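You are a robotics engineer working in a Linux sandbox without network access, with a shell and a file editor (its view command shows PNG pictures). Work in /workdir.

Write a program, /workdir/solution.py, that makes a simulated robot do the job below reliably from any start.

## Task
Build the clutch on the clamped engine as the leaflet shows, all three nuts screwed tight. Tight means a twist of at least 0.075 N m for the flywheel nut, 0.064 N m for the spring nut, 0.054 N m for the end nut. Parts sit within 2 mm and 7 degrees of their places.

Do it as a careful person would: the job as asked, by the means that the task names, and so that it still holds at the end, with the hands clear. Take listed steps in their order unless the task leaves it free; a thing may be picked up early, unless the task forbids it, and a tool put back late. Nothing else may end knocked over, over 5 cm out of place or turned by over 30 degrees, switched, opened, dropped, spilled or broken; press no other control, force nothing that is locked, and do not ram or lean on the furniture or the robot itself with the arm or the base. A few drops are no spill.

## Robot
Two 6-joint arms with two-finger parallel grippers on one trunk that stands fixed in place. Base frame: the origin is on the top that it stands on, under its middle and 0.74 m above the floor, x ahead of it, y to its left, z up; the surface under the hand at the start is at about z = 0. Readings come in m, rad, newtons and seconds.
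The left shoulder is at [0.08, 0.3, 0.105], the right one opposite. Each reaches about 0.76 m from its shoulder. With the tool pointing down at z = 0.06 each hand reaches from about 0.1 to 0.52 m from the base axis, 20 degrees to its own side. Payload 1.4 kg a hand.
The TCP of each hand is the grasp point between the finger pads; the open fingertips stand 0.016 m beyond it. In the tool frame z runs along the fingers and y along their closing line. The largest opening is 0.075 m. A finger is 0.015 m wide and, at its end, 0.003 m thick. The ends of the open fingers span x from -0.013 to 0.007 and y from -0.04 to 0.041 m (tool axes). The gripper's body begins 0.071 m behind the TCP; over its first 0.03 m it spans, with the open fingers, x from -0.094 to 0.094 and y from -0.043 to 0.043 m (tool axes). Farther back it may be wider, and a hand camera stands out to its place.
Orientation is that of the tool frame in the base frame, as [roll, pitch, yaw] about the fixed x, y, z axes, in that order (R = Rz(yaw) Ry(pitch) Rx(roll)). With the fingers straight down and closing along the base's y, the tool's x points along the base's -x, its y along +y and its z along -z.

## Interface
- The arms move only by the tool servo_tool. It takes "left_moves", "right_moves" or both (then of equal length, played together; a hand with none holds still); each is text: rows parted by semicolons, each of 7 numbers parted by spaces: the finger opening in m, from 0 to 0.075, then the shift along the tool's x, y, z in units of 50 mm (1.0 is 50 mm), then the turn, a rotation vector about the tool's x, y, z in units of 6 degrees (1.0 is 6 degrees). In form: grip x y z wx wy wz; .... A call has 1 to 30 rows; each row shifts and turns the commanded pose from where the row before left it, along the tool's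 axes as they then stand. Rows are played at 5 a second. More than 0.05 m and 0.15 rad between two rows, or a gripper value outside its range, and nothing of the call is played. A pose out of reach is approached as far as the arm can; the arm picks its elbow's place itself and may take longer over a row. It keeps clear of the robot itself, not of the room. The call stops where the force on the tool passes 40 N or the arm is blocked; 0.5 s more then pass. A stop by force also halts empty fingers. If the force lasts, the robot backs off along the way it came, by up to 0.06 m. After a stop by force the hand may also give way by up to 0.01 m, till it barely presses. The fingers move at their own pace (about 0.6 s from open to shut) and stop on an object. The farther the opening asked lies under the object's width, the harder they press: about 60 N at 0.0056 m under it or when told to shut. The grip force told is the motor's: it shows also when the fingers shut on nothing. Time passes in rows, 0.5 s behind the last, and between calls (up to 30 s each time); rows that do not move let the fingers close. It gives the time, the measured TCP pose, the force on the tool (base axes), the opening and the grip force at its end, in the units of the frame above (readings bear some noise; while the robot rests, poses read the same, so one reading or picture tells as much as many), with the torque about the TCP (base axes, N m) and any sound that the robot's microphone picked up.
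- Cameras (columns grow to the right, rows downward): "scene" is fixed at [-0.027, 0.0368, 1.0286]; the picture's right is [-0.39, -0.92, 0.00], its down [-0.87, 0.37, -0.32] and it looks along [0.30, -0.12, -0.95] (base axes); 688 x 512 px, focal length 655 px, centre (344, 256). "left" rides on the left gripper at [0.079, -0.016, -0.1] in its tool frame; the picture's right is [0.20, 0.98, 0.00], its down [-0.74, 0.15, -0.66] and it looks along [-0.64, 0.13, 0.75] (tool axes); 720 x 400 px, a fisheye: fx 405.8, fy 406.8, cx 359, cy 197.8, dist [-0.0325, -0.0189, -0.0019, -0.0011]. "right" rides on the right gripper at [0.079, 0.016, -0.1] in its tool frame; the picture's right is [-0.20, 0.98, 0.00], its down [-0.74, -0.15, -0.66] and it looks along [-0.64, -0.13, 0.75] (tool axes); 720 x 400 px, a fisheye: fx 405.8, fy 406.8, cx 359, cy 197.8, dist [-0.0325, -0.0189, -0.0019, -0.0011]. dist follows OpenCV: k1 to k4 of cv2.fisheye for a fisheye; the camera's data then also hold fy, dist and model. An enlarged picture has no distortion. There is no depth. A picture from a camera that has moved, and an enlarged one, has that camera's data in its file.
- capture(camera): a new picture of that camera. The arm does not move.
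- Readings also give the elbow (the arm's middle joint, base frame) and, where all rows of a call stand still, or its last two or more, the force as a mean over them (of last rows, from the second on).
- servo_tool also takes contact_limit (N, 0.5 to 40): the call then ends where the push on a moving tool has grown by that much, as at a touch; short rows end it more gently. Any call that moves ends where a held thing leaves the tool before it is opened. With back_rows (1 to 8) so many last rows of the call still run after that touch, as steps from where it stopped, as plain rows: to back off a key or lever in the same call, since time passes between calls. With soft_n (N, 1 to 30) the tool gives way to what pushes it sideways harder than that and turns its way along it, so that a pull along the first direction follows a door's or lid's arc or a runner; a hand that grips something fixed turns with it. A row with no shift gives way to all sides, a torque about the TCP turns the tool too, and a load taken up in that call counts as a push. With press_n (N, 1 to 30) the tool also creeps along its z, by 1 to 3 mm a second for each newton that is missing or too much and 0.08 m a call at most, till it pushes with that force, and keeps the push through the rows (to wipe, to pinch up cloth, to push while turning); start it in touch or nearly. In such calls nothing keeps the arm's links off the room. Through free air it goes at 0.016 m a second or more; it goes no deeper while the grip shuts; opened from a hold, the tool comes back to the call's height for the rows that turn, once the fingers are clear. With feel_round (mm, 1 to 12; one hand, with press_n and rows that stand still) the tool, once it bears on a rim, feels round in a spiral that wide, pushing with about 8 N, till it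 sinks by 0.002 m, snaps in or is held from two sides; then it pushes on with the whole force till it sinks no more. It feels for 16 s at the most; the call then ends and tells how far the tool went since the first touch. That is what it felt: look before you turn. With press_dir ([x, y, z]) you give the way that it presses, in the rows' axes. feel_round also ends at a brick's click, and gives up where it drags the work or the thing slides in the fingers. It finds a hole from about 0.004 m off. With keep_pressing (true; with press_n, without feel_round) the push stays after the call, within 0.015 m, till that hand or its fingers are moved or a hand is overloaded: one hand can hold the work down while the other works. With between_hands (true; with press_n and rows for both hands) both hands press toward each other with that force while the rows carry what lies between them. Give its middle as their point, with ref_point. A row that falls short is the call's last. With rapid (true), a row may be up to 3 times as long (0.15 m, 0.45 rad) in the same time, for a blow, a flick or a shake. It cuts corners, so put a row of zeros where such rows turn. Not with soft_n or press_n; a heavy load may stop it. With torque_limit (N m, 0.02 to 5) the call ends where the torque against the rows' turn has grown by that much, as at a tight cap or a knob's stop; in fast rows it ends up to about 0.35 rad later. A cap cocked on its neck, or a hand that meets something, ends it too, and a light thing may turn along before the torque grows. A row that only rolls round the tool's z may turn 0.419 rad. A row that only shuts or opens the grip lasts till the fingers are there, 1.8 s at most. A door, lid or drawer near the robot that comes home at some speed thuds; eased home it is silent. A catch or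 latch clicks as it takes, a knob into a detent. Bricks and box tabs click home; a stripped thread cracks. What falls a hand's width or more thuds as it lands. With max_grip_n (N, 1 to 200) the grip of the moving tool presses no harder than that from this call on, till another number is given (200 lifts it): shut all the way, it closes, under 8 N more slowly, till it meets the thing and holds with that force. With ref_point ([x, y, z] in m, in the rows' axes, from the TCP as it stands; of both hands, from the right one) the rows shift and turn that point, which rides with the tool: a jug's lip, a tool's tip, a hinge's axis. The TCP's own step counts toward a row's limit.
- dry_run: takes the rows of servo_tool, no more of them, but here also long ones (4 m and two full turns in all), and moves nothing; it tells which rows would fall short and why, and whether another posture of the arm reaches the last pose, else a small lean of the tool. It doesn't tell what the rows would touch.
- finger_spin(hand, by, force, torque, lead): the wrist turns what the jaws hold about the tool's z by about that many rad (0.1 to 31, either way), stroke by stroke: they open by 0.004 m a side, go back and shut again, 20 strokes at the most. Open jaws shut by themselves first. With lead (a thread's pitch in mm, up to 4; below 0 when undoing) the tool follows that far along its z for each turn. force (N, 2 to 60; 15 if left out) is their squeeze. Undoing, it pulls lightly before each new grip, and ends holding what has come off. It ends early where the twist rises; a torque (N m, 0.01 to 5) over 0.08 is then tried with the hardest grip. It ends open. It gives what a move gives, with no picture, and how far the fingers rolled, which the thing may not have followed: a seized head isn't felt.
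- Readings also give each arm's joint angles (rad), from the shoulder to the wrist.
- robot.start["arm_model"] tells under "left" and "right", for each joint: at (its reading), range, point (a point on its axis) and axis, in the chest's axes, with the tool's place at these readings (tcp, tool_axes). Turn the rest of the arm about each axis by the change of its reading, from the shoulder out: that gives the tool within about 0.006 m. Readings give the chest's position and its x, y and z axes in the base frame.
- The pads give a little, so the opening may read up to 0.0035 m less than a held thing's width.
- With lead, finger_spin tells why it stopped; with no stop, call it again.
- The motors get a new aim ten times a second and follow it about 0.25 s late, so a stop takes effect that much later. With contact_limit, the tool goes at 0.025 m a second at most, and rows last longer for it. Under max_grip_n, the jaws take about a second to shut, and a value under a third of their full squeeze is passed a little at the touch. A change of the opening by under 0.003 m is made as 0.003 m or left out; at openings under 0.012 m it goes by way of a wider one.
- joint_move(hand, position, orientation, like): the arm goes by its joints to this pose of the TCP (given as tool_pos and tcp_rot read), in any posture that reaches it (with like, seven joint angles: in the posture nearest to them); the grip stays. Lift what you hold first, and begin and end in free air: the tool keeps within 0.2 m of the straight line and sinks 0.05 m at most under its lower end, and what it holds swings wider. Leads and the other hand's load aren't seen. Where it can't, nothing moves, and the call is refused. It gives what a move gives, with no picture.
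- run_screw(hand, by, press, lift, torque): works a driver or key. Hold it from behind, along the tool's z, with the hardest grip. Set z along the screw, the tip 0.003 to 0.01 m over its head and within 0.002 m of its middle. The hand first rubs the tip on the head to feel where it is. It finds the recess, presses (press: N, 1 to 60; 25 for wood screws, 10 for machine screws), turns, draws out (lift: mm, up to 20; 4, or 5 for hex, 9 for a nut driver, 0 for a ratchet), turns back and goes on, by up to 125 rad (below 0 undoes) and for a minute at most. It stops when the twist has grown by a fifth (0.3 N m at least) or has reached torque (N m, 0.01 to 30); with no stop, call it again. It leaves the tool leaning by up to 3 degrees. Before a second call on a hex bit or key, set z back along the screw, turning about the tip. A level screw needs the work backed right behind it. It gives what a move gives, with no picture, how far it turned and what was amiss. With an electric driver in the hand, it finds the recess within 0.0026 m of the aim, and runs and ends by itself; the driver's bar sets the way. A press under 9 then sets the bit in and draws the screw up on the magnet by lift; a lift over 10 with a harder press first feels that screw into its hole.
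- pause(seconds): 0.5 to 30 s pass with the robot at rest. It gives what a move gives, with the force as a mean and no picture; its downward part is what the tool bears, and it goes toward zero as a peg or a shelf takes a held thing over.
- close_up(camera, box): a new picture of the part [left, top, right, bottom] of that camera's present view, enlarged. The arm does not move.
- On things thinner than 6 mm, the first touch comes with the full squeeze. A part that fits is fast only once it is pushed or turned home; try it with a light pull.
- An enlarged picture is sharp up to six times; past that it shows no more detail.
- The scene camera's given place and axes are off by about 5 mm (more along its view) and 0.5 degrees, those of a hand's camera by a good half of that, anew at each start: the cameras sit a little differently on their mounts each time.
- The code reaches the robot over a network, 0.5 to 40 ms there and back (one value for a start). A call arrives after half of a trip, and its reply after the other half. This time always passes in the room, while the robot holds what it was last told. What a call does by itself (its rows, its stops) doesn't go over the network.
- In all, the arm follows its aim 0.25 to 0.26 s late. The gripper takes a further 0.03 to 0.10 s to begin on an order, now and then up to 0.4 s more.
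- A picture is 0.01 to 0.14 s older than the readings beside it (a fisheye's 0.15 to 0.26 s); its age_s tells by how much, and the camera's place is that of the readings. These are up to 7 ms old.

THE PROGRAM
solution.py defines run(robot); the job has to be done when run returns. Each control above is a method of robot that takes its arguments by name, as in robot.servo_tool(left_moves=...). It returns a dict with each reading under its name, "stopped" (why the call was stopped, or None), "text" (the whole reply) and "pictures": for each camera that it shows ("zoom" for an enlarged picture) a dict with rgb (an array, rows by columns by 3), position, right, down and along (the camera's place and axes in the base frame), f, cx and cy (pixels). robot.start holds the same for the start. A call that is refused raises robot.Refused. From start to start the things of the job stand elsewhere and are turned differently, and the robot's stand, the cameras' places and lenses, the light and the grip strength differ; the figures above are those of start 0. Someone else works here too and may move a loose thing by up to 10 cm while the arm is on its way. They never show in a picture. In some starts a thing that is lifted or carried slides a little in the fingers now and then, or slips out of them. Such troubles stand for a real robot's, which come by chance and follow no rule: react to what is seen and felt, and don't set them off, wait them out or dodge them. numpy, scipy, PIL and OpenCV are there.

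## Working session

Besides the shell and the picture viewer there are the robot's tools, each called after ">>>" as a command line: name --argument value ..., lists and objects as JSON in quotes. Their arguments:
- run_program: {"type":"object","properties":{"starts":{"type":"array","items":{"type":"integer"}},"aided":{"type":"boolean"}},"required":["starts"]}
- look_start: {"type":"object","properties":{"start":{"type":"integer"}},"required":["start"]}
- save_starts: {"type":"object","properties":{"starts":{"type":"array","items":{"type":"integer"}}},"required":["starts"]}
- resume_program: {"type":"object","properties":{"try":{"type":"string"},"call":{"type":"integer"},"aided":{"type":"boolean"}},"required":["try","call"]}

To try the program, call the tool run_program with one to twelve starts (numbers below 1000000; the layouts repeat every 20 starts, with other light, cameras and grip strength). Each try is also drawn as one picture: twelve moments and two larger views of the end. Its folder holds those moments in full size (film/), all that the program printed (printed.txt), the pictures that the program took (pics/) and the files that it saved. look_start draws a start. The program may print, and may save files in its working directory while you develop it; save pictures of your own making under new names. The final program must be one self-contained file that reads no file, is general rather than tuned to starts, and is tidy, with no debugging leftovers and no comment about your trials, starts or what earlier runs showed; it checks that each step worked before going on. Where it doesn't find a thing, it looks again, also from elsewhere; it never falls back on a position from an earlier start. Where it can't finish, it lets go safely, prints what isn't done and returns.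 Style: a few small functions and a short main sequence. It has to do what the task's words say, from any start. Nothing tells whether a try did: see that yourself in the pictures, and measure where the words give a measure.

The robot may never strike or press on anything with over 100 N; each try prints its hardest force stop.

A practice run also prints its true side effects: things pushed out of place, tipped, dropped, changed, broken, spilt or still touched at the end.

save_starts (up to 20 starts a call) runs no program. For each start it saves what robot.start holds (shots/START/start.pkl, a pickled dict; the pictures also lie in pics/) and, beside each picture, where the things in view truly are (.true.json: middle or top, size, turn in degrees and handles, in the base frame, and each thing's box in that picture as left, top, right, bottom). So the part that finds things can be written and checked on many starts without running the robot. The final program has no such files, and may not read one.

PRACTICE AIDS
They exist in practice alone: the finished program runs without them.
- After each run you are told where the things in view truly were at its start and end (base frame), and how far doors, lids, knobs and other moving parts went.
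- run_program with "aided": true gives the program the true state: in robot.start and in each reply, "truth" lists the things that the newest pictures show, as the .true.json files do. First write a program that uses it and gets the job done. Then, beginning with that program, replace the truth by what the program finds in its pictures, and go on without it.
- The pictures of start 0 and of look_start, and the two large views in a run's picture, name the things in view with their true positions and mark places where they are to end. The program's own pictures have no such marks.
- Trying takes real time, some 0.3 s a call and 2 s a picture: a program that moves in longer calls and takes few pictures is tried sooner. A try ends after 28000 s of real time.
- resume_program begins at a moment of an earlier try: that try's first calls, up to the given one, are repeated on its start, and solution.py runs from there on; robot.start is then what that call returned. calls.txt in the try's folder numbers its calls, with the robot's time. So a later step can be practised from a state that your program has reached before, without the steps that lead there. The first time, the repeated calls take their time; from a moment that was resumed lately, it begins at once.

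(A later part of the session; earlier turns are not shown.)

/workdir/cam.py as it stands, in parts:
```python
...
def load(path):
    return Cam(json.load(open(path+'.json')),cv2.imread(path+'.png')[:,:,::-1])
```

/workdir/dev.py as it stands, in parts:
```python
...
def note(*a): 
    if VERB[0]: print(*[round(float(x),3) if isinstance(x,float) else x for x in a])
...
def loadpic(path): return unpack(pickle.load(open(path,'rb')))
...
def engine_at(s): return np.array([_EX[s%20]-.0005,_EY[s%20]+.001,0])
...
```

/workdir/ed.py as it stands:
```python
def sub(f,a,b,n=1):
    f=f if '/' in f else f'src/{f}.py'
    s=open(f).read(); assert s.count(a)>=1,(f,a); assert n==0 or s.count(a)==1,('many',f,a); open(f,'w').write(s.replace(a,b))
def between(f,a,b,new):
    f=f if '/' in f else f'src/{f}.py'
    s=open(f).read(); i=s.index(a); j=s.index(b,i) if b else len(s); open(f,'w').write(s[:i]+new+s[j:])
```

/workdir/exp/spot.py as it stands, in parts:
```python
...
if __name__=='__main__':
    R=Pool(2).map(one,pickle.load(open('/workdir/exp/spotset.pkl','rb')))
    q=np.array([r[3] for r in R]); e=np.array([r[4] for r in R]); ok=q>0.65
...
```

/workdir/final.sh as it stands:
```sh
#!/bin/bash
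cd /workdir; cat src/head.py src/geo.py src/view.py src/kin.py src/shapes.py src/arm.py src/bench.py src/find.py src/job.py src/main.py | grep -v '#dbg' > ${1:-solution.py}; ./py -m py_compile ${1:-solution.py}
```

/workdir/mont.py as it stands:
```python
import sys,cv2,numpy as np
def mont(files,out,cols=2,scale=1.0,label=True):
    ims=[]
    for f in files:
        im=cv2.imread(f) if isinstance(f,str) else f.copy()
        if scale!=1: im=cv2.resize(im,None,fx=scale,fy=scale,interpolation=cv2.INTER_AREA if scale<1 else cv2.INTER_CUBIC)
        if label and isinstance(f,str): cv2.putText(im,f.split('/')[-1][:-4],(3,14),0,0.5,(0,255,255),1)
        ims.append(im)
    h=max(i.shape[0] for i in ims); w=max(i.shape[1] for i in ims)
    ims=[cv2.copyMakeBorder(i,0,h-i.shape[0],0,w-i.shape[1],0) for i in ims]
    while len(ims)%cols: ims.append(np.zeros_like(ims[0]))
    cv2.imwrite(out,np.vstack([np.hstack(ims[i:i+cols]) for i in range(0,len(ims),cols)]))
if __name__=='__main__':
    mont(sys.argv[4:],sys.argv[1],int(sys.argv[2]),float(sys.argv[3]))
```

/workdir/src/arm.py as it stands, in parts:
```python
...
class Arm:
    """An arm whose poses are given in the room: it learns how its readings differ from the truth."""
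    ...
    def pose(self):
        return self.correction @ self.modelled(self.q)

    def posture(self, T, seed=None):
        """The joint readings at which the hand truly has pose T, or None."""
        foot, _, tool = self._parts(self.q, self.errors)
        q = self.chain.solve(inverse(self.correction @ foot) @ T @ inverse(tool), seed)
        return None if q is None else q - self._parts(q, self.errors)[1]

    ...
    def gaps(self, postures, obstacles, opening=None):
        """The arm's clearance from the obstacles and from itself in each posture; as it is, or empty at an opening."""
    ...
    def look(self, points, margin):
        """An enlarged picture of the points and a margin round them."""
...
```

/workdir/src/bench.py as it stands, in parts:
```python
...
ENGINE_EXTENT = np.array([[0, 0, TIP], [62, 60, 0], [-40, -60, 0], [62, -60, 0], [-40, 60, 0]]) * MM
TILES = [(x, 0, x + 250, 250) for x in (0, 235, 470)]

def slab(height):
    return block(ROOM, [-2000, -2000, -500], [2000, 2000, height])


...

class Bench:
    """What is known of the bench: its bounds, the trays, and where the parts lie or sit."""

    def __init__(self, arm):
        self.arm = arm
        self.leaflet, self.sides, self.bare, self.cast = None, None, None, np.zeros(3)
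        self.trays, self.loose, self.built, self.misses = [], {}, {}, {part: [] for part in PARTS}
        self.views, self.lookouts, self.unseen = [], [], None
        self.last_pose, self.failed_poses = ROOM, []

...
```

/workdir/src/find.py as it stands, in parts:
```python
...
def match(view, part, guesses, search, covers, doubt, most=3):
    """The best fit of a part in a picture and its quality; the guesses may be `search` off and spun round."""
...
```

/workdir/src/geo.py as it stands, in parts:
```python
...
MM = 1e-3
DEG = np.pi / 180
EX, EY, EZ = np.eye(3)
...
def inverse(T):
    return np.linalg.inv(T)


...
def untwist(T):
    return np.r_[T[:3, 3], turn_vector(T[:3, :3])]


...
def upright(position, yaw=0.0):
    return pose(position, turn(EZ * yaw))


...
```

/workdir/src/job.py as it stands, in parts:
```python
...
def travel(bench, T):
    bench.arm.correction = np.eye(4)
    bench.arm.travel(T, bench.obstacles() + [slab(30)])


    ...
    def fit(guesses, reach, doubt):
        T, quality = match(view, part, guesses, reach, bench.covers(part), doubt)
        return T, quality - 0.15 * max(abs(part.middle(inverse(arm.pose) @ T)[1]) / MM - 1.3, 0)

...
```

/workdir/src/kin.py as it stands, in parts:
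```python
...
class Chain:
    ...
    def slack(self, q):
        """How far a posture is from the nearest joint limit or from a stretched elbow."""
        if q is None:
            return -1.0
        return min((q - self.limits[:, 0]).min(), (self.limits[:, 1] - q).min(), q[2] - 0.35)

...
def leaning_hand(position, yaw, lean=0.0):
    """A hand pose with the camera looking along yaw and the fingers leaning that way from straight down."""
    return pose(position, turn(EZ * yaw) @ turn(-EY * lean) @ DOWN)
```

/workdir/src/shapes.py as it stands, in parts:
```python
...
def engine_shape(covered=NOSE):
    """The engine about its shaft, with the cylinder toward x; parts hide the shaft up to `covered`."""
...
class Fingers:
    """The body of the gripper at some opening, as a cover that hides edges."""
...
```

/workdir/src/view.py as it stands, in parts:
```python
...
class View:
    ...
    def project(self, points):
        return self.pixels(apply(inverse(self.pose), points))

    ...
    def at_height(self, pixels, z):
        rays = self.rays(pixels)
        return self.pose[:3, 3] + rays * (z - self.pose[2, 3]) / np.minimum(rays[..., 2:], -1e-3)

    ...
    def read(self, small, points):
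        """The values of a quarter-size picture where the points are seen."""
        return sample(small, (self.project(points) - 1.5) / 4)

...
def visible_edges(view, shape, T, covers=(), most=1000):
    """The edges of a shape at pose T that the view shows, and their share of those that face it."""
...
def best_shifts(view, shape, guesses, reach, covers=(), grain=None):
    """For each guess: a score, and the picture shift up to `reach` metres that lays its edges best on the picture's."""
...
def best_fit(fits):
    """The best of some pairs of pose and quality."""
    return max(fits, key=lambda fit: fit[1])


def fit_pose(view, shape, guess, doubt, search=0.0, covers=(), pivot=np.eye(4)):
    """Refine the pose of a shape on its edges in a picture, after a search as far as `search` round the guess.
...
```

```bash
cd /workdir; cat > exp/spot_new.py <<'E'
def make(heights,keep,searches,doubt,yawstep=10):
    def f(close,cylinder):
        shape,pivot=engine_shape(),pose(0.04*EZ); pix=close.project(cylinder+0.045*EZ)
        guesses=[upright(close.at_height(pix,0.045+z)-0.045*EZ,yaw)@pose(-56*MM*EX) for z in heights for yaw in np.arange(0,360,yawstep)*DEG]
        order=np.argsort([-score for score,_ in best_shifts(close,shape,guesses,0.03)])
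        fits=[(guesses[i],0) for i in order]
        for n,search in zip(keep,searches):
            fits=sorted((fit_pose(close,shape,U,doubt,search,pivot=pivot) for U,_ in fits[:n]),key=lambda fit:-fit[1])
        return fits[0]
    return f
D1=np.r_[[0.01]*3,[0.05]*3]; D2=np.r_[[0.02]*3,[0.06]*3]
a=make([0],(4,4,2,1),(0.03,0.03,0.015,0),D1)
b=make([-0.02,0,0.02],(10,5,3,1),(0.03,0.03,0.015,0),D1)
c=make([-0.02,0,0.02],(10,5,3,1),(0.03,0.03,0.015,0),D2)
d=make([-0.024,-0.012,0,0.012,0.024],(16,8,4,2),(0.03,0.03,0.015,0),D2,7.5)
E
for m in a b c; do ./py exp/spot.py $m; done; ./py exp/spot.py d v
```

```text
a ok 68 of 78 q>.78 68 time 0.7 err sd [10.08  8.8   6.88  1.32  2.91  2.17] max [24.01 31.13 17.24  3.37  6.18  4.4 ]
b ok 78 of 78 q>.78 78 time 1.2 err sd [10.41  8.6   7.99  1.26  3.14  2.16] max [24.06 31.13 21.63  3.37  6.22  4.35]
c ok 78 of 78 q>.78 78 time 1.2 err sd [10.41  8.6   7.99  1.26  3.14  2.16] max [24.06 31.13 21.62  3.37  6.22  4.4 ]
d ok 78 of 78 q>.78 78 time 2.1 err sd [10.41  8.6   7.99  1.26  3.14  2.16] max [24.06 31.13 21.62  3.37  6.22  4.43]
```

```bash
cd /workdir; cat > /tmp/s.py <<'E'
import glob,re,numpy as np
M=[];C=[]
for f in glob.glob('/workdir/runs/0[345]*/log.txt'):
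    L=open(f).read().split('\n')
    m=[float(l.split()[3]) for l in L if ' mount ' in l]
    if m: M.append((m,f[14:26]))
    i=[k for k,l in enumerate(L) if 'spot engine' in l]
    if i:
        c=[float(l.split()[3]) for l in L[i[-1]+1:i[-1]+6] if re.match(r'\[\d+ \d+\]   engine',l) and int(l[1:].split()[0])<int(L[i[-1]][1:].split()[0])+22][:4]
        C.append((c,f[14:26]))
print(len(M),'first mount quality',np.percentile([m[0] for m,_ in M],[0,5,25,50]),[x for x in M if len(x[0])>1])
print(len(C),'circle: fewest good',sorted((sum(q>0.65 for q in c),n,c) for c,n in C)[:5],np.percentile([q for c,_ in C for q in c],[0,1,5,25,50]))
E
./py /tmp/s.py; cat > /tmp/k.py <<'E'
import sys; sys.path.insert(0,'/workdir')
from dev import *
class R:
    start=start(0)
A=Arm(R,'right')
for x,y,yaw in ((0.23,-0.27,35),(0.3,-0.15,30),(0.25,-0.3,0),(0.27,-0.05,60),(0.23,-0.18,10),(0.22,-0.1,0),(0.3,-0.3,60),(0.24,-0.1,-20)):
    H=leaning_hand([x,y,0.195],yaw*DEG,15*DEG); q=A.posture(H); A.lens.pose=H@A.mount
    sh=[visible_edges(A.lens,engine_shape(),pose([ex,ey,0]),[(Fingers(0.075),H)])[2] for ex in (.285,.335) for ey in (-.08,-.13,-.18,-.23)]
    print(x,y,yaw,round(A.chain.slack(q),2),A.gaps(q,[slab(160)]).round(3),np.round(sh,1))
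E
./py /tmp/k.py; grep -n "def spot_engine" -A34 src/bench.py | cut -c1-150
```

```text
63 first mount quality [0.51   0.6189 0.889  0.91  ] [([0.51, 0.983], '045_start229'), ([0.588, 0.98], '037_start46/'), ([0.627, 0.954], '050_start292'), ([0.618, 0.984], '045_start122'), ([0.614, 0.955], '050_start293')]
63 circle: fewest good [(3, '056_start665', [0.92, 0.87, 0.89]), (4, '030_start1/l', [0.87, 0.83, 0.84, 0.9]), (4, '030_start15/', [0.85, 0.88, 0.84, 0.91]), (4, '030_start2/l', [0.87, 0.84, 0.85, 0.92]), (4, '030_start4/l', [0.84, 0.85, 0.83, 0.91])] [0.77 0.79 0.82 0.86 0.88]
0.23 -0.27 35 0.1 [0.02] [0.9 0.7 1.  0.9 0.5 0.9 1.  1. ]
0.3 -0.15 30 0.21 [0.02] [0.5 0.3 0.2 0.1 0.9 0.8 0.7 0.6]
0.25 -0.3 0 0.15 [0.02] [0.6 0.6 0.6 0.7 0.9 0.9 0.9 0.8]
0.27 -0.05 60 0.19 [0.02] [0.3 0.  0.  0.  0.7 0.4 0.1 0. ]
0.23 -0.18 10 0.15 [0.02] [0.9 0.9 0.9 0.9 0.7 1.  1.  1. ]
0.22 -0.1 0 0.11 [0.02] [0.9 0.9 0.9 1.  1.  1.  1.  0.8]
0.3 -0.3 60 0.06 [0.02] [0.7 0.8 0.8 0.8 0.4 0.9 1.  0.9]
0.24 -0.1 -20 0.04 [0.02] [0.7 0.9 1.  0.9 0.9 1.  1.  0.9]
149:    def spot_engine(self):
150-        """Look for the engine's magenta cylinder; if it is there, put the bench's frame on its shaft."""
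151-        arm, view = self.arm, self.arm.picture()
152-        red, green, blue = np.moveaxis(view.tones(), -1, 0)
153-        magenta = cv2.morphologyEx(np.uint8(np.minimum(red, blue) > green + 0.25), cv2.MORPH_OPEN, np.ones((5, 5)))
154-        _, _, boxes, middles = cv2.connectedComponentsWithStats(magenta)
155-        for blob in np.argsort(-boxes[1:, 4])[:2] + 1:
156-            cylinder = view.at_height(middles[blob], 0.045) * [1, 1, 0]
157-            close = arm.look(cylinder + 0.05 * EZ, 0.13)
158-            guesses = [upright(cylinder, yaw) @ pose(-56 * MM * EX) for yaw in np.arange(0, 360, 10) * DEG]
159-            order = np.argsort([-score for score, _ in best_shifts(close, engine_shape(), guesses, 0.03)])
160-            doubt, pivot = np.r_[[0.01] * 3, [0.05] * 3], pose(0.04 * EZ)
161-            fits = [fit_pose(close, engine_shape(), guesses[i], doubt, 0.03, pivot=pivot) for i in order[:4]]
162-            U, quality = best_fit(fit_pose(close, engine_shape(), U, doubt, pivot=pivot) for U, _ in fits)
163-            note('spot engine', cylinder, [round(f[1], 2) for f in fits], quality, untwist(U) / U6); keep(close, 'engine')  #dbg
164-            if quality > 0.65:
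165-                seen, read = inverse(U) @ arm.pose, arm.pose
166-                arm.stand = turn_level(seen @ inverse(read), read[:3, 3]) @ arm.stand
167-                arm.learn(seen)
168-                return True
169-        return False
170-
171-    def find_engine(self):
172-        arm = self.arm
173-        known = arm.find_mount()
174-        arm.glide(leaning_hand([arm.pose[0, 3] - 0.01, arm.pose[1, 3], 0.195], 0, 22 * DEG))
175-        for x, y, yaw in ((0.23, -0.27, 35), (0.3, -0.15, 30), (0.25, -0.3, 0), (0.27, -0.05, 60)):
176-            arm.travel(leaning_hand([x, y, 0.195], yaw * DEG, 15 * DEG), [slab(160)], 10 * MM)
177-            known = known or arm.find_mount()
178-            if known and self.spot_engine():
179-                return
180-        raise Trouble('the engine was not found')
181-
182-    def outward(self, point):
183-        """The heading from the shoulder to a point."""
```

```bash
cd /workdir; cat > /tmp/e.py <<'E'
import sys; sys.path.insert(0,'/workdir')
from ed import *
between('bench','''            cylinder = view.at_height(middles[blob], 0.045) * [1, 1, 0]''','''                seen, read = inverse(U) @ arm.pose, arm.pose''','''            cylinder = view.at_height(middles[blob], 0.045)
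            U, quality = fit_engine(arm.look(cylinder, 0.13), cylinder)
            note('spot engine', cylinder, quality, untwist(U) / U6)  #dbg
            if quality > 0.7:
''')
sub('bench','''        for x, y, yaw in ((0.23, -0.27, 35), (0.3, -0.15, 30), (0.25, -0.3, 0), (0.27, -0.05, 60)):
            arm.travel(leaning_hand([x, y, 0.195], yaw * DEG, 15 * DEG), [slab(160)], 10 * MM)
''','''        for x, y, yaw in FIRST_LOOKS:
            try:
                arm.travel(leaning_hand([x, y, 0.195], yaw * DEG, 15 * DEG), [slab(160)], 10 * MM)
            except Trouble:
                continue
''')
sub('bench','''TILES = [''','''FIRST_LOOKS = [(0.23, -0.27, 35), (0.23, -0.18, 10), (0.25, -0.3, 0), (0.22, -0.1, 0), (0.3, -0.15, 30)]
TILES = [''')
sub('bench','''class Bench:
''','''def fit_engine(view, cylinder):
    """The pose and quality of the best fit of the engine, whose cylinder is seen roughly at the given point."""
    shape, doubt, pixel = engine_shape(), np.r_[[0.02] * 3, [0.06] * 3], view.project(cylinder)
    guesses = [upright(view.at_height(pixel, cylinder[2] + rise), yaw) @ pose([-56 * MM, 0, -cylinder[2]])
               for rise in np.linspace(-24, 24, 5) * MM for yaw in np.arange(0, 360, 7.5) * DEG]
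    fits = [(T, score) for T, (score, _) in zip(guesses, best_shifts(view, shape, guesses, 0.03))]
    for count, reach in ((16, 0.03), (8, 0.03), (4, 0.015), (2, 0)):
        fits.sort(key=lambda fit: -fit[1])
        fits = [fit_pose(view, shape, T, doubt, reach, pivot=pose(0.04 * EZ)) for T, _ in fits[:count]]
    return best_fit(fits)


class Bench:
''')
E
./py /tmp/e.py; echo "def e(close,c): return fit_engine(close,c+0.045*EZ)" >> exp/spot_new.py; ./py exp/spot.py e v; cat > /tmp/c.py <<'E'
import sys; sys.path.insert(0,'/workdir')
from dev import *
import re
good={x[1] for x in pickle.load(open('/workdir/exp/spotset.pkl','rb'))}
out=[]
for d in sorted(glob.glob('/workdir/runs/0[3-5]*_start*')):
    if not os.path.exists(d+'/log.txt'): continue
    L=[l for l in open(d+'/log.txt') if 'spot engine' in l]
    F=[f for f in sorted(glob.glob(d+'/pic00[1-9].pkl')) if pickle.load(open(f,'rb')).get('what')=='engine'][:len(L)]
    for l,f in zip(L,F):
        c=np.array([float(x) for x in re.search(r'spot engine \[([^\]]*)\]',l)[1].split()])
        if np.linalg.norm(c-engine_at(int(d.split('start')[-1]))-[0.056,0,0])>0.1:
            out.append(round(float(fit_engine(loadpic(f),c+0.045*EZ)[1]),2))
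print('false blobs',out)
M=sorted((float(l.split()[3]),f[14:26],l[l.index('[',8):].strip()) for f in glob.glob('/workdir/runs/0[345]*/log.txt') for l in open(f) if ' mount ' in l)
for m in M[:13]: print(m)
E
./py /tmp/c.py
```

```text
e ok 78 of 78 q>.78 78 time 2.1 err sd [10.41  8.6   7.99  1.26  3.14  2.16] max [24.06 31.13 21.62  3.37  6.22  4.43]
false blobs [0.47, 0.4, 0.48, 0.44, 0.4, 0.36, 0.43]
(0.51, '045_start229', '[-1.31 -1.72  2.48 -0.29 -0.09 -0.46]')
(0.588, '037_start46/', '[ 1.39 -3.79  0.89  0.22 -0.21 -0.28]')
(0.614, '050_start293', '[-0.03  1.04  3.05  0.69 -0.12  0.17]')
(0.618, '045_start122', '[-1.5  -3.21  3.52  0.33 -0.23  0.06]')
(0.627, '050_start292', '[-1.3  -0.76  2.65  0.33 -0.04  0.04]')
(0.793, '036_start104', '[-0.38 -2.04 -4.42  0.11  0.08 -0.23]')
(0.818, '045_start165', '[ 3.38 -2.56  1.28  0.14 -0.07 -0.  ]')
(0.822, '030_start1/l', '[-1.25 -0.45 -2.    0.11  0.06  0.02]')
(0.855, '059_start877', '[ 2.11  0.54 -3.28  0.01  0.03 -0.23]')
(0.864, '048_start174', '[ 0.12 -3.67 -5.35 -0.08  0.01 -0.05]')
(0.872, '037_start23/', '[-0.76  0.93  4.21  0.07  0.23 -0.03]')
(0.878, '045_start251', '[-3.29  0.7   1.4   0.17  0.   -0.12]')
(0.878, '056_start601', '[ 1.13 -2.17  0.06 -0.02  0.05 -0.05]')
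```

```bash
cd /workdir; ./final.sh; wc -l solution.py; awk 'length>120' solution.py | wc -l; grep -nE "dbg|note\(|pickle|TEST" solution.py; diff old/final_v2.py solution.py
```

```text
2055 solution.py
0
997a998
> FIRST_LOOKS = [(0.23, -0.27, 35), (0.23, -0.18, 10), (0.25, -0.3, 0), (0.22, -0.1, 0), (0.3, -0.15, 30)]
1032a1034,1045
> def fit_engine(view, cylinder):
>     """The pose and quality of the best fit of the engine, whose cylinder is seen roughly at the given point."""
>     shape, doubt, pixel = engine_shape(), np.r_[[0.02] * 3, [0.06] * 3], view.project(cylinder)
>     guesses = [upright(view.at_height(pixel, cylinder[2] + rise), yaw) @ pose([-56 * MM, 0, -cylinder[2]])
>                for rise in np.linspace(-24, 24, 5) * MM for yaw in np.arange(0, 360, 7.5) * DEG]
>     fits = [(T, score) for T, (score, _) in zip(guesses, best_shifts(view, shape, guesses, 0.03))]
>     for count, reach in ((16, 0.03), (8, 0.03), (4, 0.015), (2, 0)):
>         fits.sort(key=lambda fit: -fit[1])
>         fits = [fit_pose(view, shape, T, doubt, reach, pivot=pose(0.04 * EZ)) for T, _ in fits[:count]]
>     return best_fit(fits)
> 
> 
1143,1150c1156,1158
<             cylinder = view.at_height(middles[blob], 0.045) * [1, 1, 0]
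<             close = arm.look(cylinder + 0.05 * EZ, 0.13)
<             guesses = [upright(cylinder, yaw) @ pose(-56 * MM * EX) for yaw in np.arange(0, 360, 10) * DEG]
<             order = np.argsort([-score for score, _ in best_shifts(close, engine_shape(), guesses, 0.03)])
<             doubt, pivot = np.r_[[0.01] * 3, [0.05] * 3], pose(0.04 * EZ)
<             fits = [fit_pose(close, engine_shape(), guesses[i], doubt, 0.03, pivot=pivot) for i in order[:4]]
<             U, quality = best_fit(fit_pose(close, engine_shape(), U, doubt, pivot=pivot) for U, _ in fits)
<             if quality > 0.65:
---
>             cylinder = view.at_height(middles[blob], 0.045)
>             U, quality = fit_engine(arm.look(cylinder, 0.13), cylinder)
>             if quality > 0.7:
1161,1162c1169,1173
<         for x, y, yaw in ((0.23, -0.27, 35), (0.3, -0.15, 30), (0.25, -0.3, 0), (0.27, -0.05, 60)):
<             arm.travel(leaning_hand([x, y, 0.195], yaw * DEG, 15 * DEG), [slab(160)], 10 * MM)
---
>         for x, y, yaw in FIRST_LOOKS:
>             try:
>                 arm.travel(leaning_hand([x, y, 0.195], yaw * DEG, 15 * DEG), [slab(160)], 10 * MM)
>             except Trouble:
>                 continue
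```

```bash
cd /workdir; cp solution.py old/final_v3.py; ./py -c "import ast;ast.parse(open('solution.py').read());print('ok')"; sed -n 1135,1200p solution.py
```

```text
ok
        U, quality = fit_pose(view, shape, U, doubt, 0, covers, arm.pose)
        view.pose, view.covers = inverse(U) @ view.pose, [(view.covers[0][0], inverse(U) @ arm.pose)]
        return (inverse(U) @ arm.pose if quality > 0.65 else None), view

    def fix(self, learn=False):
        """Correct the hand's pose by a picture of the engine; returns whether that worked."""
        arm = self.arm
        seen, _ = self.see_hand(1.5)
        if seen is not None:
            if learn:
                arm.learn(seen)
            arm.correction = seen @ inverse(arm.modelled(arm.q))
        return seen is not None

    def spot_engine(self):
        """Look for the engine's magenta cylinder; if it is there, put the bench's frame on its shaft."""
        arm, view = self.arm, self.arm.picture()
        red, green, blue = np.moveaxis(view.tones(), -1, 0)
        magenta = cv2.morphologyEx(np.uint8(np.minimum(red, blue) > green + 0.25), cv2.MORPH_OPEN, np.ones((5, 5)))
        _, _, boxes, middles = cv2.connectedComponentsWithStats(magenta)
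        for blob in np.argsort(-boxes[1:, 4])[:2] + 1:
            cylinder = view.at_height(middles[blob], 0.045)
            U, quality = fit_engine(arm.look(cylinder, 0.13), cylinder)
            if quality > 0.7:
                seen, read = inverse(U) @ arm.pose, arm.pose
                arm.stand = turn_level(seen @ inverse(read), read[:3, 3]) @ arm.stand
                arm.learn(seen)
                return True
        return False

    def find_engine(self):
        arm = self.arm
        known = arm.find_mount()
        arm.glide(leaning_hand([arm.pose[0, 3] - 0.01, arm.pose[1, 3], 0.195], 0, 22 * DEG))
        for x, y, yaw in FIRST_LOOKS:
            try:
                arm.travel(leaning_hand([x, y, 0.195], yaw * DEG, 15 * DEG), [slab(160)], 10 * MM)
            except Trouble:
                continue
            known = known or arm.find_mount()
            if known and self.spot_engine():
                return
        raise Trouble('the engine was not found')

    def outward(self, point):
        """The heading from the shoulder to a point."""
        out = point - apply(self.arm.base, self.arm.chain.points[0])
        return np.arctan2(out[1], out[0])

    def circle_engine(self):
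        """Learn the arm's errors from views of the engine from three sides."""
        arm, out, learnt = self.arm, self.outward(np.zeros(3)), 0
        for yaw, lean, z in ((0, 0.25, 0.175), (1.2, 0.05, 0.15), (0, 0.45, 0.14), (-1.2, 0.05, 0.15)):
            H = leaning_hand(turn(EZ * (out + yaw)) @ [-0.075, 0, z], out + yaw, lean)
            try:
                arm.travel(H, self.fixtures() + [slab(65)], 25 * MM)
            except Trouble:
                continue
            seen, view = self.see_hand()
            if seen is not None:
                arm.learn(seen)
                self.views.append(view)
                learnt += 1
        if learnt < 2:
            raise Trouble('the engine could not be measured')
```

>>> run_program --starts '[877,900,923,954,976,998,1019]'

```text
start 877: the program ran to its end; ended at 1678 s after 854 calls; force stops 0; side effects: none; picture: runs/060_start877/film.png
truly, at the start (base frame, m): brass collet middle [0.212, 0.035, 0.021], turned -50.0 degrees; blue flywheel middle [0.393, -0.203, 0.008], turned -125.0 degrees; pressure plate middle [0.226, -0.015, 0.019], turned 25.0 degrees; yellow clutch shoe middle [0.157, -0.31, 0.02], turned 55.0 degrees; clutch spring middle [0.397, 0.032, 0.005], turned -121.0 degrees; two-speed clutch bell middle [0.305, 0.148, 0.021], turned 40.0 degrees; large pinion middle [0.251, -0.276, 0.021], turned 155.0 degrees; small pinion middle [0.322, 0.01, 0.021], turned 175.0 degrees; flywheel nut middle [0.274, -0.345, 0.016], turned 27.0 degrees; spring nut middle [0.204, -0.293, 0.021], turned -70.0 degrees; end nut middle [0.26, 0.048, 0.022], turned -75.0 degrees; thick spring collar middle [0.377, 0.288, 0.016], turned -90.0 degrees; long coil spring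 middle [0.377, 0.238, 0.034], turned -20.0 degrees; spring cup middle [0.377, 0.338, 0.015], turned -90.0 degrees; short coil spring middle [0.329, 0.238, 0.032], turned 120.0 degrees; thin spring collar middle [0.329, 0.288, 0.013], turned -90.0 degrees
truly, at the end (base frame, m): blue flywheel middle [0.285, -0.13, 0.094], turned -103.0 degrees; clutch spring middle [0.285, -0.13, 0.107], turned -129.0 degrees; two-speed clutch bell middle [0.285, -0.13, 0.117], turned 23.0 degrees; large pinion middle [0.285, -0.13, 0.127], turned -157.0 degrees; small pinion middle [0.285, -0.13, 0.134], turned 142.0 degrees; end nut middle [0.285, -0.13, 0.144], turned -98.0 degrees; thick spring collar middle [0.377, 0.288, 0.016], turned -90.0 degrees; long coil spring middle [0.377, 0.238, 0.034], turned -20.0 degrees; spring cup middle [0.377, 0.338, 0.015], turned -90.0 degrees; short coil spring middle [0.329, 0.238, 0.032], turned 120.0 degrees; thin spring collar middle [0.329, 0.288, 0.013], turned -90.0 degrees; spring cup middle [0.329, 0.338, 0.015], turned -90.0 degrees; spring board middle [0.305, 0.288, 0.011], turned -90.0 degrees; short coil spring middle [0.281, 0.238, 0.032], turned 50.0 degrees; thin spring collar middle [0.281, 0.288, 0.013], turned -90.0 degrees; spring cup middle [0.281, 0.338, 0.015], turned -90.0 degrees
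The clutch is built and its three nuts are tight.

start 900: the program ran to its end; ended at 1698 s after 844 calls; force stops 0; side effects: none; picture: runs/060_start900/film.png
truly, at the start (base frame, m): brass collet middle [0.295, 0.071, 0.021], turned -65.0 degrees; blue flywheel middle [0.413, -0.06, 0.008], turned -106.0 degrees; pressure plate middle [0.295, 0.019, 0.019], turned 10.0 degrees; yellow clutch shoe middle [0.186, -0.234, 0.02], turned 26.0 degrees; clutch spring middle [0.256, 0.089, 0.005], turned -136.0 degrees; two-speed clutch bell middle [0.191, 0.039, 0.021], turned 110.0 degrees; large pinion middle [0.285, -0.249, 0.021], turned 126.0 degrees; small pinion middle [0.395, 0.019, 0.021], turned 160.0 degrees; flywheel nut middle [0.349, -0.423, 0.007], turned 171.0 degrees; spring nut middle [0.235, -0.241, 0.021], turned -99.0 degrees; end nut middle [0.345, 0.071, 0.022], turned -90.0 degrees; short coil spring middle [0.379, 0.238, 0.032], turned 120.0 degrees; thin spring collar middle [0.379, 0.288, 0.013], turned -90.0 degrees; thick spring collar middle [0.427, 0.288, 0.016], turned -90.0 degrees; long coil spring middle [0.427, 0.238, 0.034], turned -20.0 degrees; spring cup middle [0.379, 0.338, 0.015], turned -90.0 degrees
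truly, at the end (base frame, m): brass collet middle [0.335, -0.13, 0.088], turned -90.0 degrees; blue flywheel middle [0.335, -0.131, 0.094], turned -102.0 degrees; clutch spring middle [0.336, -0.13, 0.107], turned -104.0 degrees; two-speed clutch bell middle [0.335, -0.13, 0.117], turned 77.0 degrees; large pinion middle [0.335, -0.13, 0.127], turned 137.0 degrees; small pinion middle [0.335, -0.131, 0.134], turned 137.0 degrees; end nut middle [0.335, -0.13, 0.144], turned -114.0 degrees; short coil spring middle [0.379, 0.238, 0.032], turned 120.0 degrees; thin spring collar middle [0.379, 0.288, 0.013], turned -90.0 degrees; thick spring collar middle [0.427, 0.288, 0.016], turned -90.0 degrees; long coil spring middle [0.427, 0.238, 0.034], turned -20.0 degrees; spring cup middle [0.379, 0.338, 0.015], turned -90.0 degrees; spring cup middle [0.427, 0.338, 0.015], turned -90.0 degrees; spring board middle [0.355, 0.288, 0.011], turned -90.0 degrees; short coil spring middle [0.331, 0.238, 0.032], turned 50.0 degrees; thin spring collar middle [0.331, 0.288, 0.013], turned -90.0 degrees
The clutch is built and its three nuts are tight.

start 923: the program ran to its end; ended at 1572 s after 834 calls; force stops 0; side effects: none; picture: runs/060_start923/film.png
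truly, at the start (base frame, m): brass collet middle [0.219, -0.006, 0.021], turned -72.0 degrees; blue flywheel middle [0.291, -0.23, 0.016], turned -84.0 degrees; pressure plate middle [0.213, -0.058, 0.019], turned 3.0 degrees; yellow clutch shoe middle [0.278, -0.314, 0.02], turned 2.0 degrees; clutch spring middle [0.238, 0.113, 0.005], turned 24.0 degrees; two-speed clutch bell middle [0.154, 0.07, 0.021], turned -16.0 degrees; large pinion middle [0.362, -0.369, 0.021], turned 102.0 degrees; small pinion middle [0.312, -0.07, 0.021], turned 153.0 degrees; flywheel nut middle [0.144, -0.132, 0.007], turned 149.0 degrees; spring nut middle [0.32, -0.342, 0.021], turned -123.0 degrees; end nut middle [0.269, -0.013, 0.022], turned -97.0 degrees; spring cup middle [0.377, 0.288, 0.015], turned -90.0 degrees; thick spring collar middle [0.377, 0.238, 0.016], turned -90.0 degrees; spring cup middle [0.329, 0.288, 0.015], turned -90.0 degrees; thin spring collar middle [0.329, 0.238, 0.013], turned -90.0 degrees; long coil spring middle [0.377, 0.188, 0.034], turned -20.0 degrees
truly, at the end (base frame, m): blue flywheel middle [0.285, -0.179, 0.094], turned -157.0 degrees; clutch spring middle [0.285, -0.179, 0.107], turned -9.0 degrees; two-speed clutch bell middle [0.285, -0.18, 0.117], turned -63.0 degrees; large pinion middle [0.286, -0.18, 0.127], turned 117.0 degrees; small pinion middle [0.285, -0.18, 0.134], turned 117.0 degrees; end nut middle [0.285, -0.18, 0.144], turned -130.0 degrees; spring cup middle [0.377, 0.288, 0.015], turned -90.0 degrees; thick spring collar middle [0.377, 0.238, 0.016], turned -90.0 degrees; spring cup middle [0.329, 0.288, 0.015], turned -90.0 degrees; thin spring collar middle [0.329, 0.238, 0.013], turned -90.0 degrees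; long coil spring middle [0.377, 0.188, 0.034], turned -20.0 degrees; short coil spring middle [0.329, 0.188, 0.032], turned 120.0 degrees; spring cup middle [0.281, 0.288, 0.015], turned -90.0 degrees; spring board middle [0.305, 0.238, 0.011], turned -90.0 degrees; thin spring collar middle [0.281, 0.238, 0.013], turned -90.0 degrees; short coil spring middle [0.281, 0.188, 0.032], turned 50.0 degrees
The clutch is built and its three nuts are tight.

start 954: the program ran to its end; ended at 1556 s after 805 calls; force stops 0; side effects: none; picture: runs/060_start954/film.png
truly, at the start (base frame, m): brass collet middle [0.191, 0.066, 0.021], turned -61.0 degrees; blue flywheel middle [0.213, -0.197, 0.008], turned 75.0 degrees; pressure plate middle [0.195, 0.014, 0.019], turned 14.0 degrees; yellow clutch shoe middle [0.329, -0.306, 0.02], turned 34.0 degrees; clutch spring middle [0.254, 0.172, 0.005], turned 159.0 degrees; two-speed clutch bell middle [0.371, 0.072, 0.021], turned -99.0 degrees; large pinion middle [0.429, -0.308, 0.021], turned 134.0 degrees; small pinion middle [0.295, 0.021, 0.021], turned 164.0 degrees; flywheel nut middle [0.329, -0.05, 0.007], turned 85.0 degrees; spring nut middle [0.379, -0.307, 0.021], turned -91.0 degrees; end nut middle [0.241, 0.07, 0.022], turned -86.0 degrees; short coil spring middle [0.379, 0.238, 0.032], turned 120.0 degrees; long coil spring middle [0.427, 0.238, 0.034], turned -20.0 degrees; thin spring collar middle [0.379, 0.288, 0.013], turned -90.0 degrees; thick spring collar middle [0.427, 0.288, 0.016], turned -90.0 degrees; spring cup middle [0.379, 0.338, 0.015], turned -90.0 degrees
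truly, at the end (base frame, m): blue flywheel middle [0.335, -0.131, 0.094], turned 90.0 degrees; clutch spring middle [0.335, -0.13, 0.107], turned 129.0 degrees; two-speed clutch bell middle [0.335, -0.13, 0.117], turned -119.0 degrees; large pinion middle [0.335, -0.13, 0.127], turned -179.0 degrees; small pinion middle [0.336, -0.13, 0.134], turned 121.0 degrees; end nut middle [0.335, -0.13, 0.144], turned -115.0 degrees; short coil spring middle [0.379, 0.238, 0.032], turned 120.0 degrees; long coil spring middle [0.427, 0.238, 0.034], turned -20.0 degrees; thin spring collar middle [0.379, 0.288, 0.013], turned -90.0 degrees; thick spring collar middle [0.427, 0.288, 0.016], turned -90.0 degrees; spring cup middle [0.379, 0.338, 0.015], turned -90.0 degrees; spring cup middle [0.427, 0.338, 0.015], turned -90.0 degrees; spring board middle [0.355, 0.288, 0.011], turned -90.0 degrees; short coil spring middle [0.331, 0.238, 0.032], turned 50.0 degrees; thin spring collar middle [0.331, 0.288, 0.013], turned -90.0 degrees; spring cup middle [0.331, 0.338, 0.015], turned -90.0 degrees
The clutch is built and its three nuts are tight.

start 976: the program ran to its end; ended at 1829 s after 948 calls; force stops 0; side effects: none; picture: runs/060_start976/film.png
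truly, at the start (base frame, m): brass collet middle [0.34, 0.068, 0.021], turned -68.0 degrees; blue flywheel middle [0.371, -0.108, 0.013], turned -140.0 degrees; pressure plate middle [0.337, 0.016, 0.019], turned 7.0 degrees; yellow clutch shoe middle [0.32, -0.354, 0.02], turned 41.0 degrees; clutch spring middle [0.22, -0.146, 0.005], turned 107.0 degrees; two-speed clutch bell middle [0.128, -0.01, 0.021], turned -104.0 degrees; large pinion middle [0.419, -0.344, 0.021], turned 141.0 degrees; small pinion middle [0.437, 0.01, 0.021], turned 157.0 degrees; flywheel nut middle [0.208, -0.229, 0.007], turned -81.0 degrees; spring nut middle [0.369, -0.349, 0.021], turned -84.0 degrees; end nut middle [0.39, 0.065, 0.022], turned -93.0 degrees; spring cup middle [0.379, 0.288, 0.015], turned -90.0 degrees; spring cup middle [0.427, 0.288, 0.015], turned -90.0 degrees; thin spring collar middle [0.379, 0.238, 0.013], turned -90.0 degrees; thick spring collar middle [0.427, 0.238, 0.016], turned -90.0 degrees; spring cup middle [0.331, 0.288, 0.015], turned -90.0 degrees
truly, at the end (base frame, m): brass collet middle [0.335, -0.18, 0.088], turned -99.0 degrees; blue flywheel middle [0.335, -0.18, 0.094], turned -155.0 degrees; pressure plate middle [0.335, -0.18, 0.095], turned 25.0 degrees; two-speed clutch bell middle [0.335, -0.18, 0.117], turned -157.0 degrees; large pinion middle [0.335, -0.18, 0.127], turned 143.0 degrees; small pinion middle [0.335, -0.18, 0.134], turned 143.0 degrees; end nut middle [0.335, -0.18, 0.144], turned -118.0 degrees; spring cup middle [0.379, 0.288, 0.015], turned -90.0 degrees; spring cup middle [0.427, 0.288, 0.015], turned -90.0 degrees; thin spring collar middle [0.379, 0.238, 0.013], turned -90.0 degrees; thick spring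 collar middle [0.427, 0.238, 0.016], turned -90.0 degrees; spring cup middle [0.331, 0.288, 0.015], turned -90.0 degrees; spring board middle [0.355, 0.238, 0.011], turned -90.0 degrees; thin spring collar middle [0.331, 0.238, 0.013], turned -90.0 degrees; short coil spring middle [0.379, 0.188, 0.032], turned 120.0 degrees; long coil spring middle [0.427, 0.188, 0.034], turned -20.0 degrees
Trying again: there is no way to grip the blue flywheel.
The clutch is built and its three nuts are tight.

start 998: the program ran to its end; ended at 1520 s after 830 calls; force stops 0; side effects: none; picture: runs/060_start998/film.png
truly, at the start (base frame, m): brass collet middle [0.263, 0.153, 0.021], turned -71.0 degrees; blue flywheel middle [0.167, -0.182, 0.008], turned 43.0 degrees; pressure plate middle [0.258, 0.101, 0.019], turned 4.0 degrees; yellow clutch shoe middle [0.299, -0.247, 0.02], turned 46.0 degrees; clutch spring middle [0.103, -0.075, 0.005], turned -24.0 degrees; two-speed clutch bell middle [0.218, 0.008, 0.021], turned 150.0 degrees; large pinion middle [0.397, -0.228, 0.021], turned 146.0 degrees; small pinion middle [0.357, 0.091, 0.021], turned 154.0 degrees; flywheel nut middle [0.289, -0.151, 0.007], turned -87.0 degrees; spring nut middle [0.348, -0.238, 0.021], turned -79.0 degrees; end nut middle [0.313, 0.148, 0.022], turned -96.0 degrees; long coil spring middle [0.377, 0.288, 0.034], turned -20.0 degrees; short coil spring middle [0.329, 0.288, 0.032], turned 120.0 degrees; thick spring collar middle [0.377, 0.338, 0.016], turned -90.0 degrees; clutch parts board middle [0.353, -0.263, 0.012], turned -79.0 degrees; thin spring collar middle [0.329, 0.338, 0.013], turned -90.0 degrees
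truly, at the end (base frame, m): brass collet middle [0.285, -0.08, 0.088], turned -137.0 degrees; blue flywheel middle [0.285, -0.08, 0.094], turned 14.0 degrees; pressure plate middle [0.285, -0.08, 0.095], turned 14.0 degrees; two-speed clutch bell middle [0.285, -0.08, 0.117], turned 134.0 degrees; large pinion middle [0.286, -0.08, 0.127], turned -166.0 degrees; small pinion middle [0.285, -0.079, 0.134], turned 134.0 degrees; end nut middle [0.285, -0.08, 0.144], turned -111.0 degrees; long coil spring middle [0.377, 0.288, 0.034], turned -20.0 degrees; short coil spring middle [0.329, 0.288, 0.032], turned 120.0 degrees; thick spring collar middle [0.377, 0.338, 0.016], turned -90.0 degrees; thin spring collar middle [0.329, 0.338, 0.013], turned -90.0 degrees; spring cup middle [0.377, 0.388, 0.015], turned -90.0 degrees; short coil spring middle [0.281, 0.288, 0.032], turned 50.0 degrees; spring board middle [0.305, 0.338, 0.011], turned -90.0 degrees; spring cup middle [0.329, 0.388, 0.015], turned -90.0 degrees; thin spring collar middle [0.281, 0.338, 0.013], turned -90.0 degrees
The clutch is built and its three nuts are tight.

start 1019: the program ran to its end; ended at 1584 s after 884 calls; force stops 0; side effects: none; picture: runs/060_start1019/film.png
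truly, at the start (base frame, m): brass collet middle [0.198, 0.059, 0.021], turned -35.0 degrees; blue flywheel middle [0.174, -0.272, 0.008], turned 61.0 degrees; pressure plate middle [0.225, 0.014, 0.019], turned 40.0 degrees; yellow clutch shoe middle [0.28, -0.224, 0.02], turned 4.0 degrees; clutch spring middle [0.419, 0.107, 0.005], turned -8.0 degrees; two-speed clutch bell middle [0.323, 0.135, 0.025], turned -99.0 degrees; large pinion middle [0.366, -0.275, 0.021], turned 104.0 degrees; small pinion middle [0.311, 0.065, 0.021], turned -170.0 degrees; flywheel nut middle [0.168, -0.065, 0.007], turned -16.0 degrees; spring nut middle [0.323, -0.25, 0.021], turned -121.0 degrees; end nut middle [0.242, 0.084, 0.022], turned -60.0 degrees; long coil spring middle [0.377, 0.288, 0.034], turned -20.0 degrees; short coil spring middle [0.329, 0.288, 0.032], turned 120.0 degrees; thick spring collar middle [0.377, 0.338, 0.016], turned -90.0 degrees; thin spring collar middle [0.329, 0.338, 0.013], turned -90.0 degrees; spring cup middle [0.377, 0.388, 0.015], turned -90.0 degrees
truly, at the end (base frame, m): blue flywheel middle [0.285, -0.08, 0.094], turned -123.0 degrees; clutch spring middle [0.285, -0.079, 0.107], turned -22.0 degrees; two-speed clutch bell middle [0.285, -0.08, 0.117], turned -121.0 degrees; large pinion middle [0.285, -0.08, 0.127], turned 120.0 degrees; small pinion middle [0.286, -0.08, 0.134], turned 180.0 degrees; end nut middle [0.285, -0.08, 0.144], turned -94.0 degrees; long coil spring middle [0.377, 0.288, 0.034], turned -20.0 degrees; short coil spring middle [0.329, 0.288, 0.032], turned 120.0 degrees; thick spring collar middle [0.377, 0.338, 0.016], turned -90.0 degrees; thin spring collar middle [0.329, 0.338, 0.013],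 turned -90.0 degrees; spring cup middle [0.377, 0.388, 0.015], turned -90.0 degrees; short coil spring middle [0.281, 0.288, 0.032], turned 50.0 degrees; spring board middle [0.305, 0.338, 0.011], turned -90.0 degrees; spring cup middle [0.329, 0.388, 0.015], turned -90.0 degrees; thin spring collar middle [0.281, 0.338, 0.013], turned -90.0 degrees; spring cup middle [0.281, 0.388, 0.015], turned -90.0 degrees
Trying again: something is in the way to the blue flywheel.
The clutch is built and its three nuts are tight.
```

View /workdir/runs/060_start976/film.png

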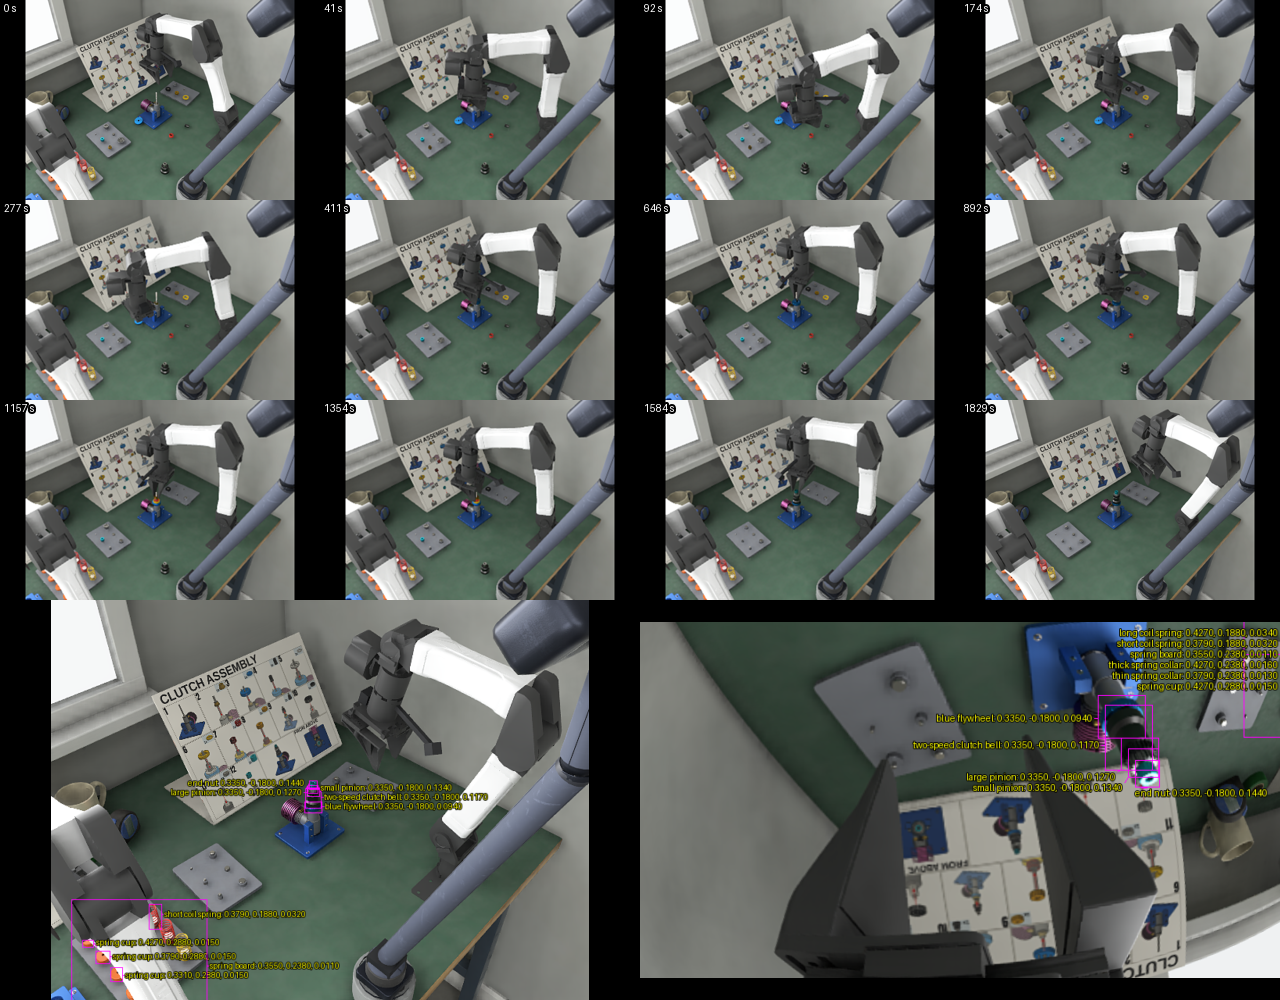

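```bash
cd /workdir; ls runs/060_start976; cmp solution.py old/final_v3.py && echo same
```

```text
calls.txt
film
film.png
pics
printed.txt
solution.py
same
```

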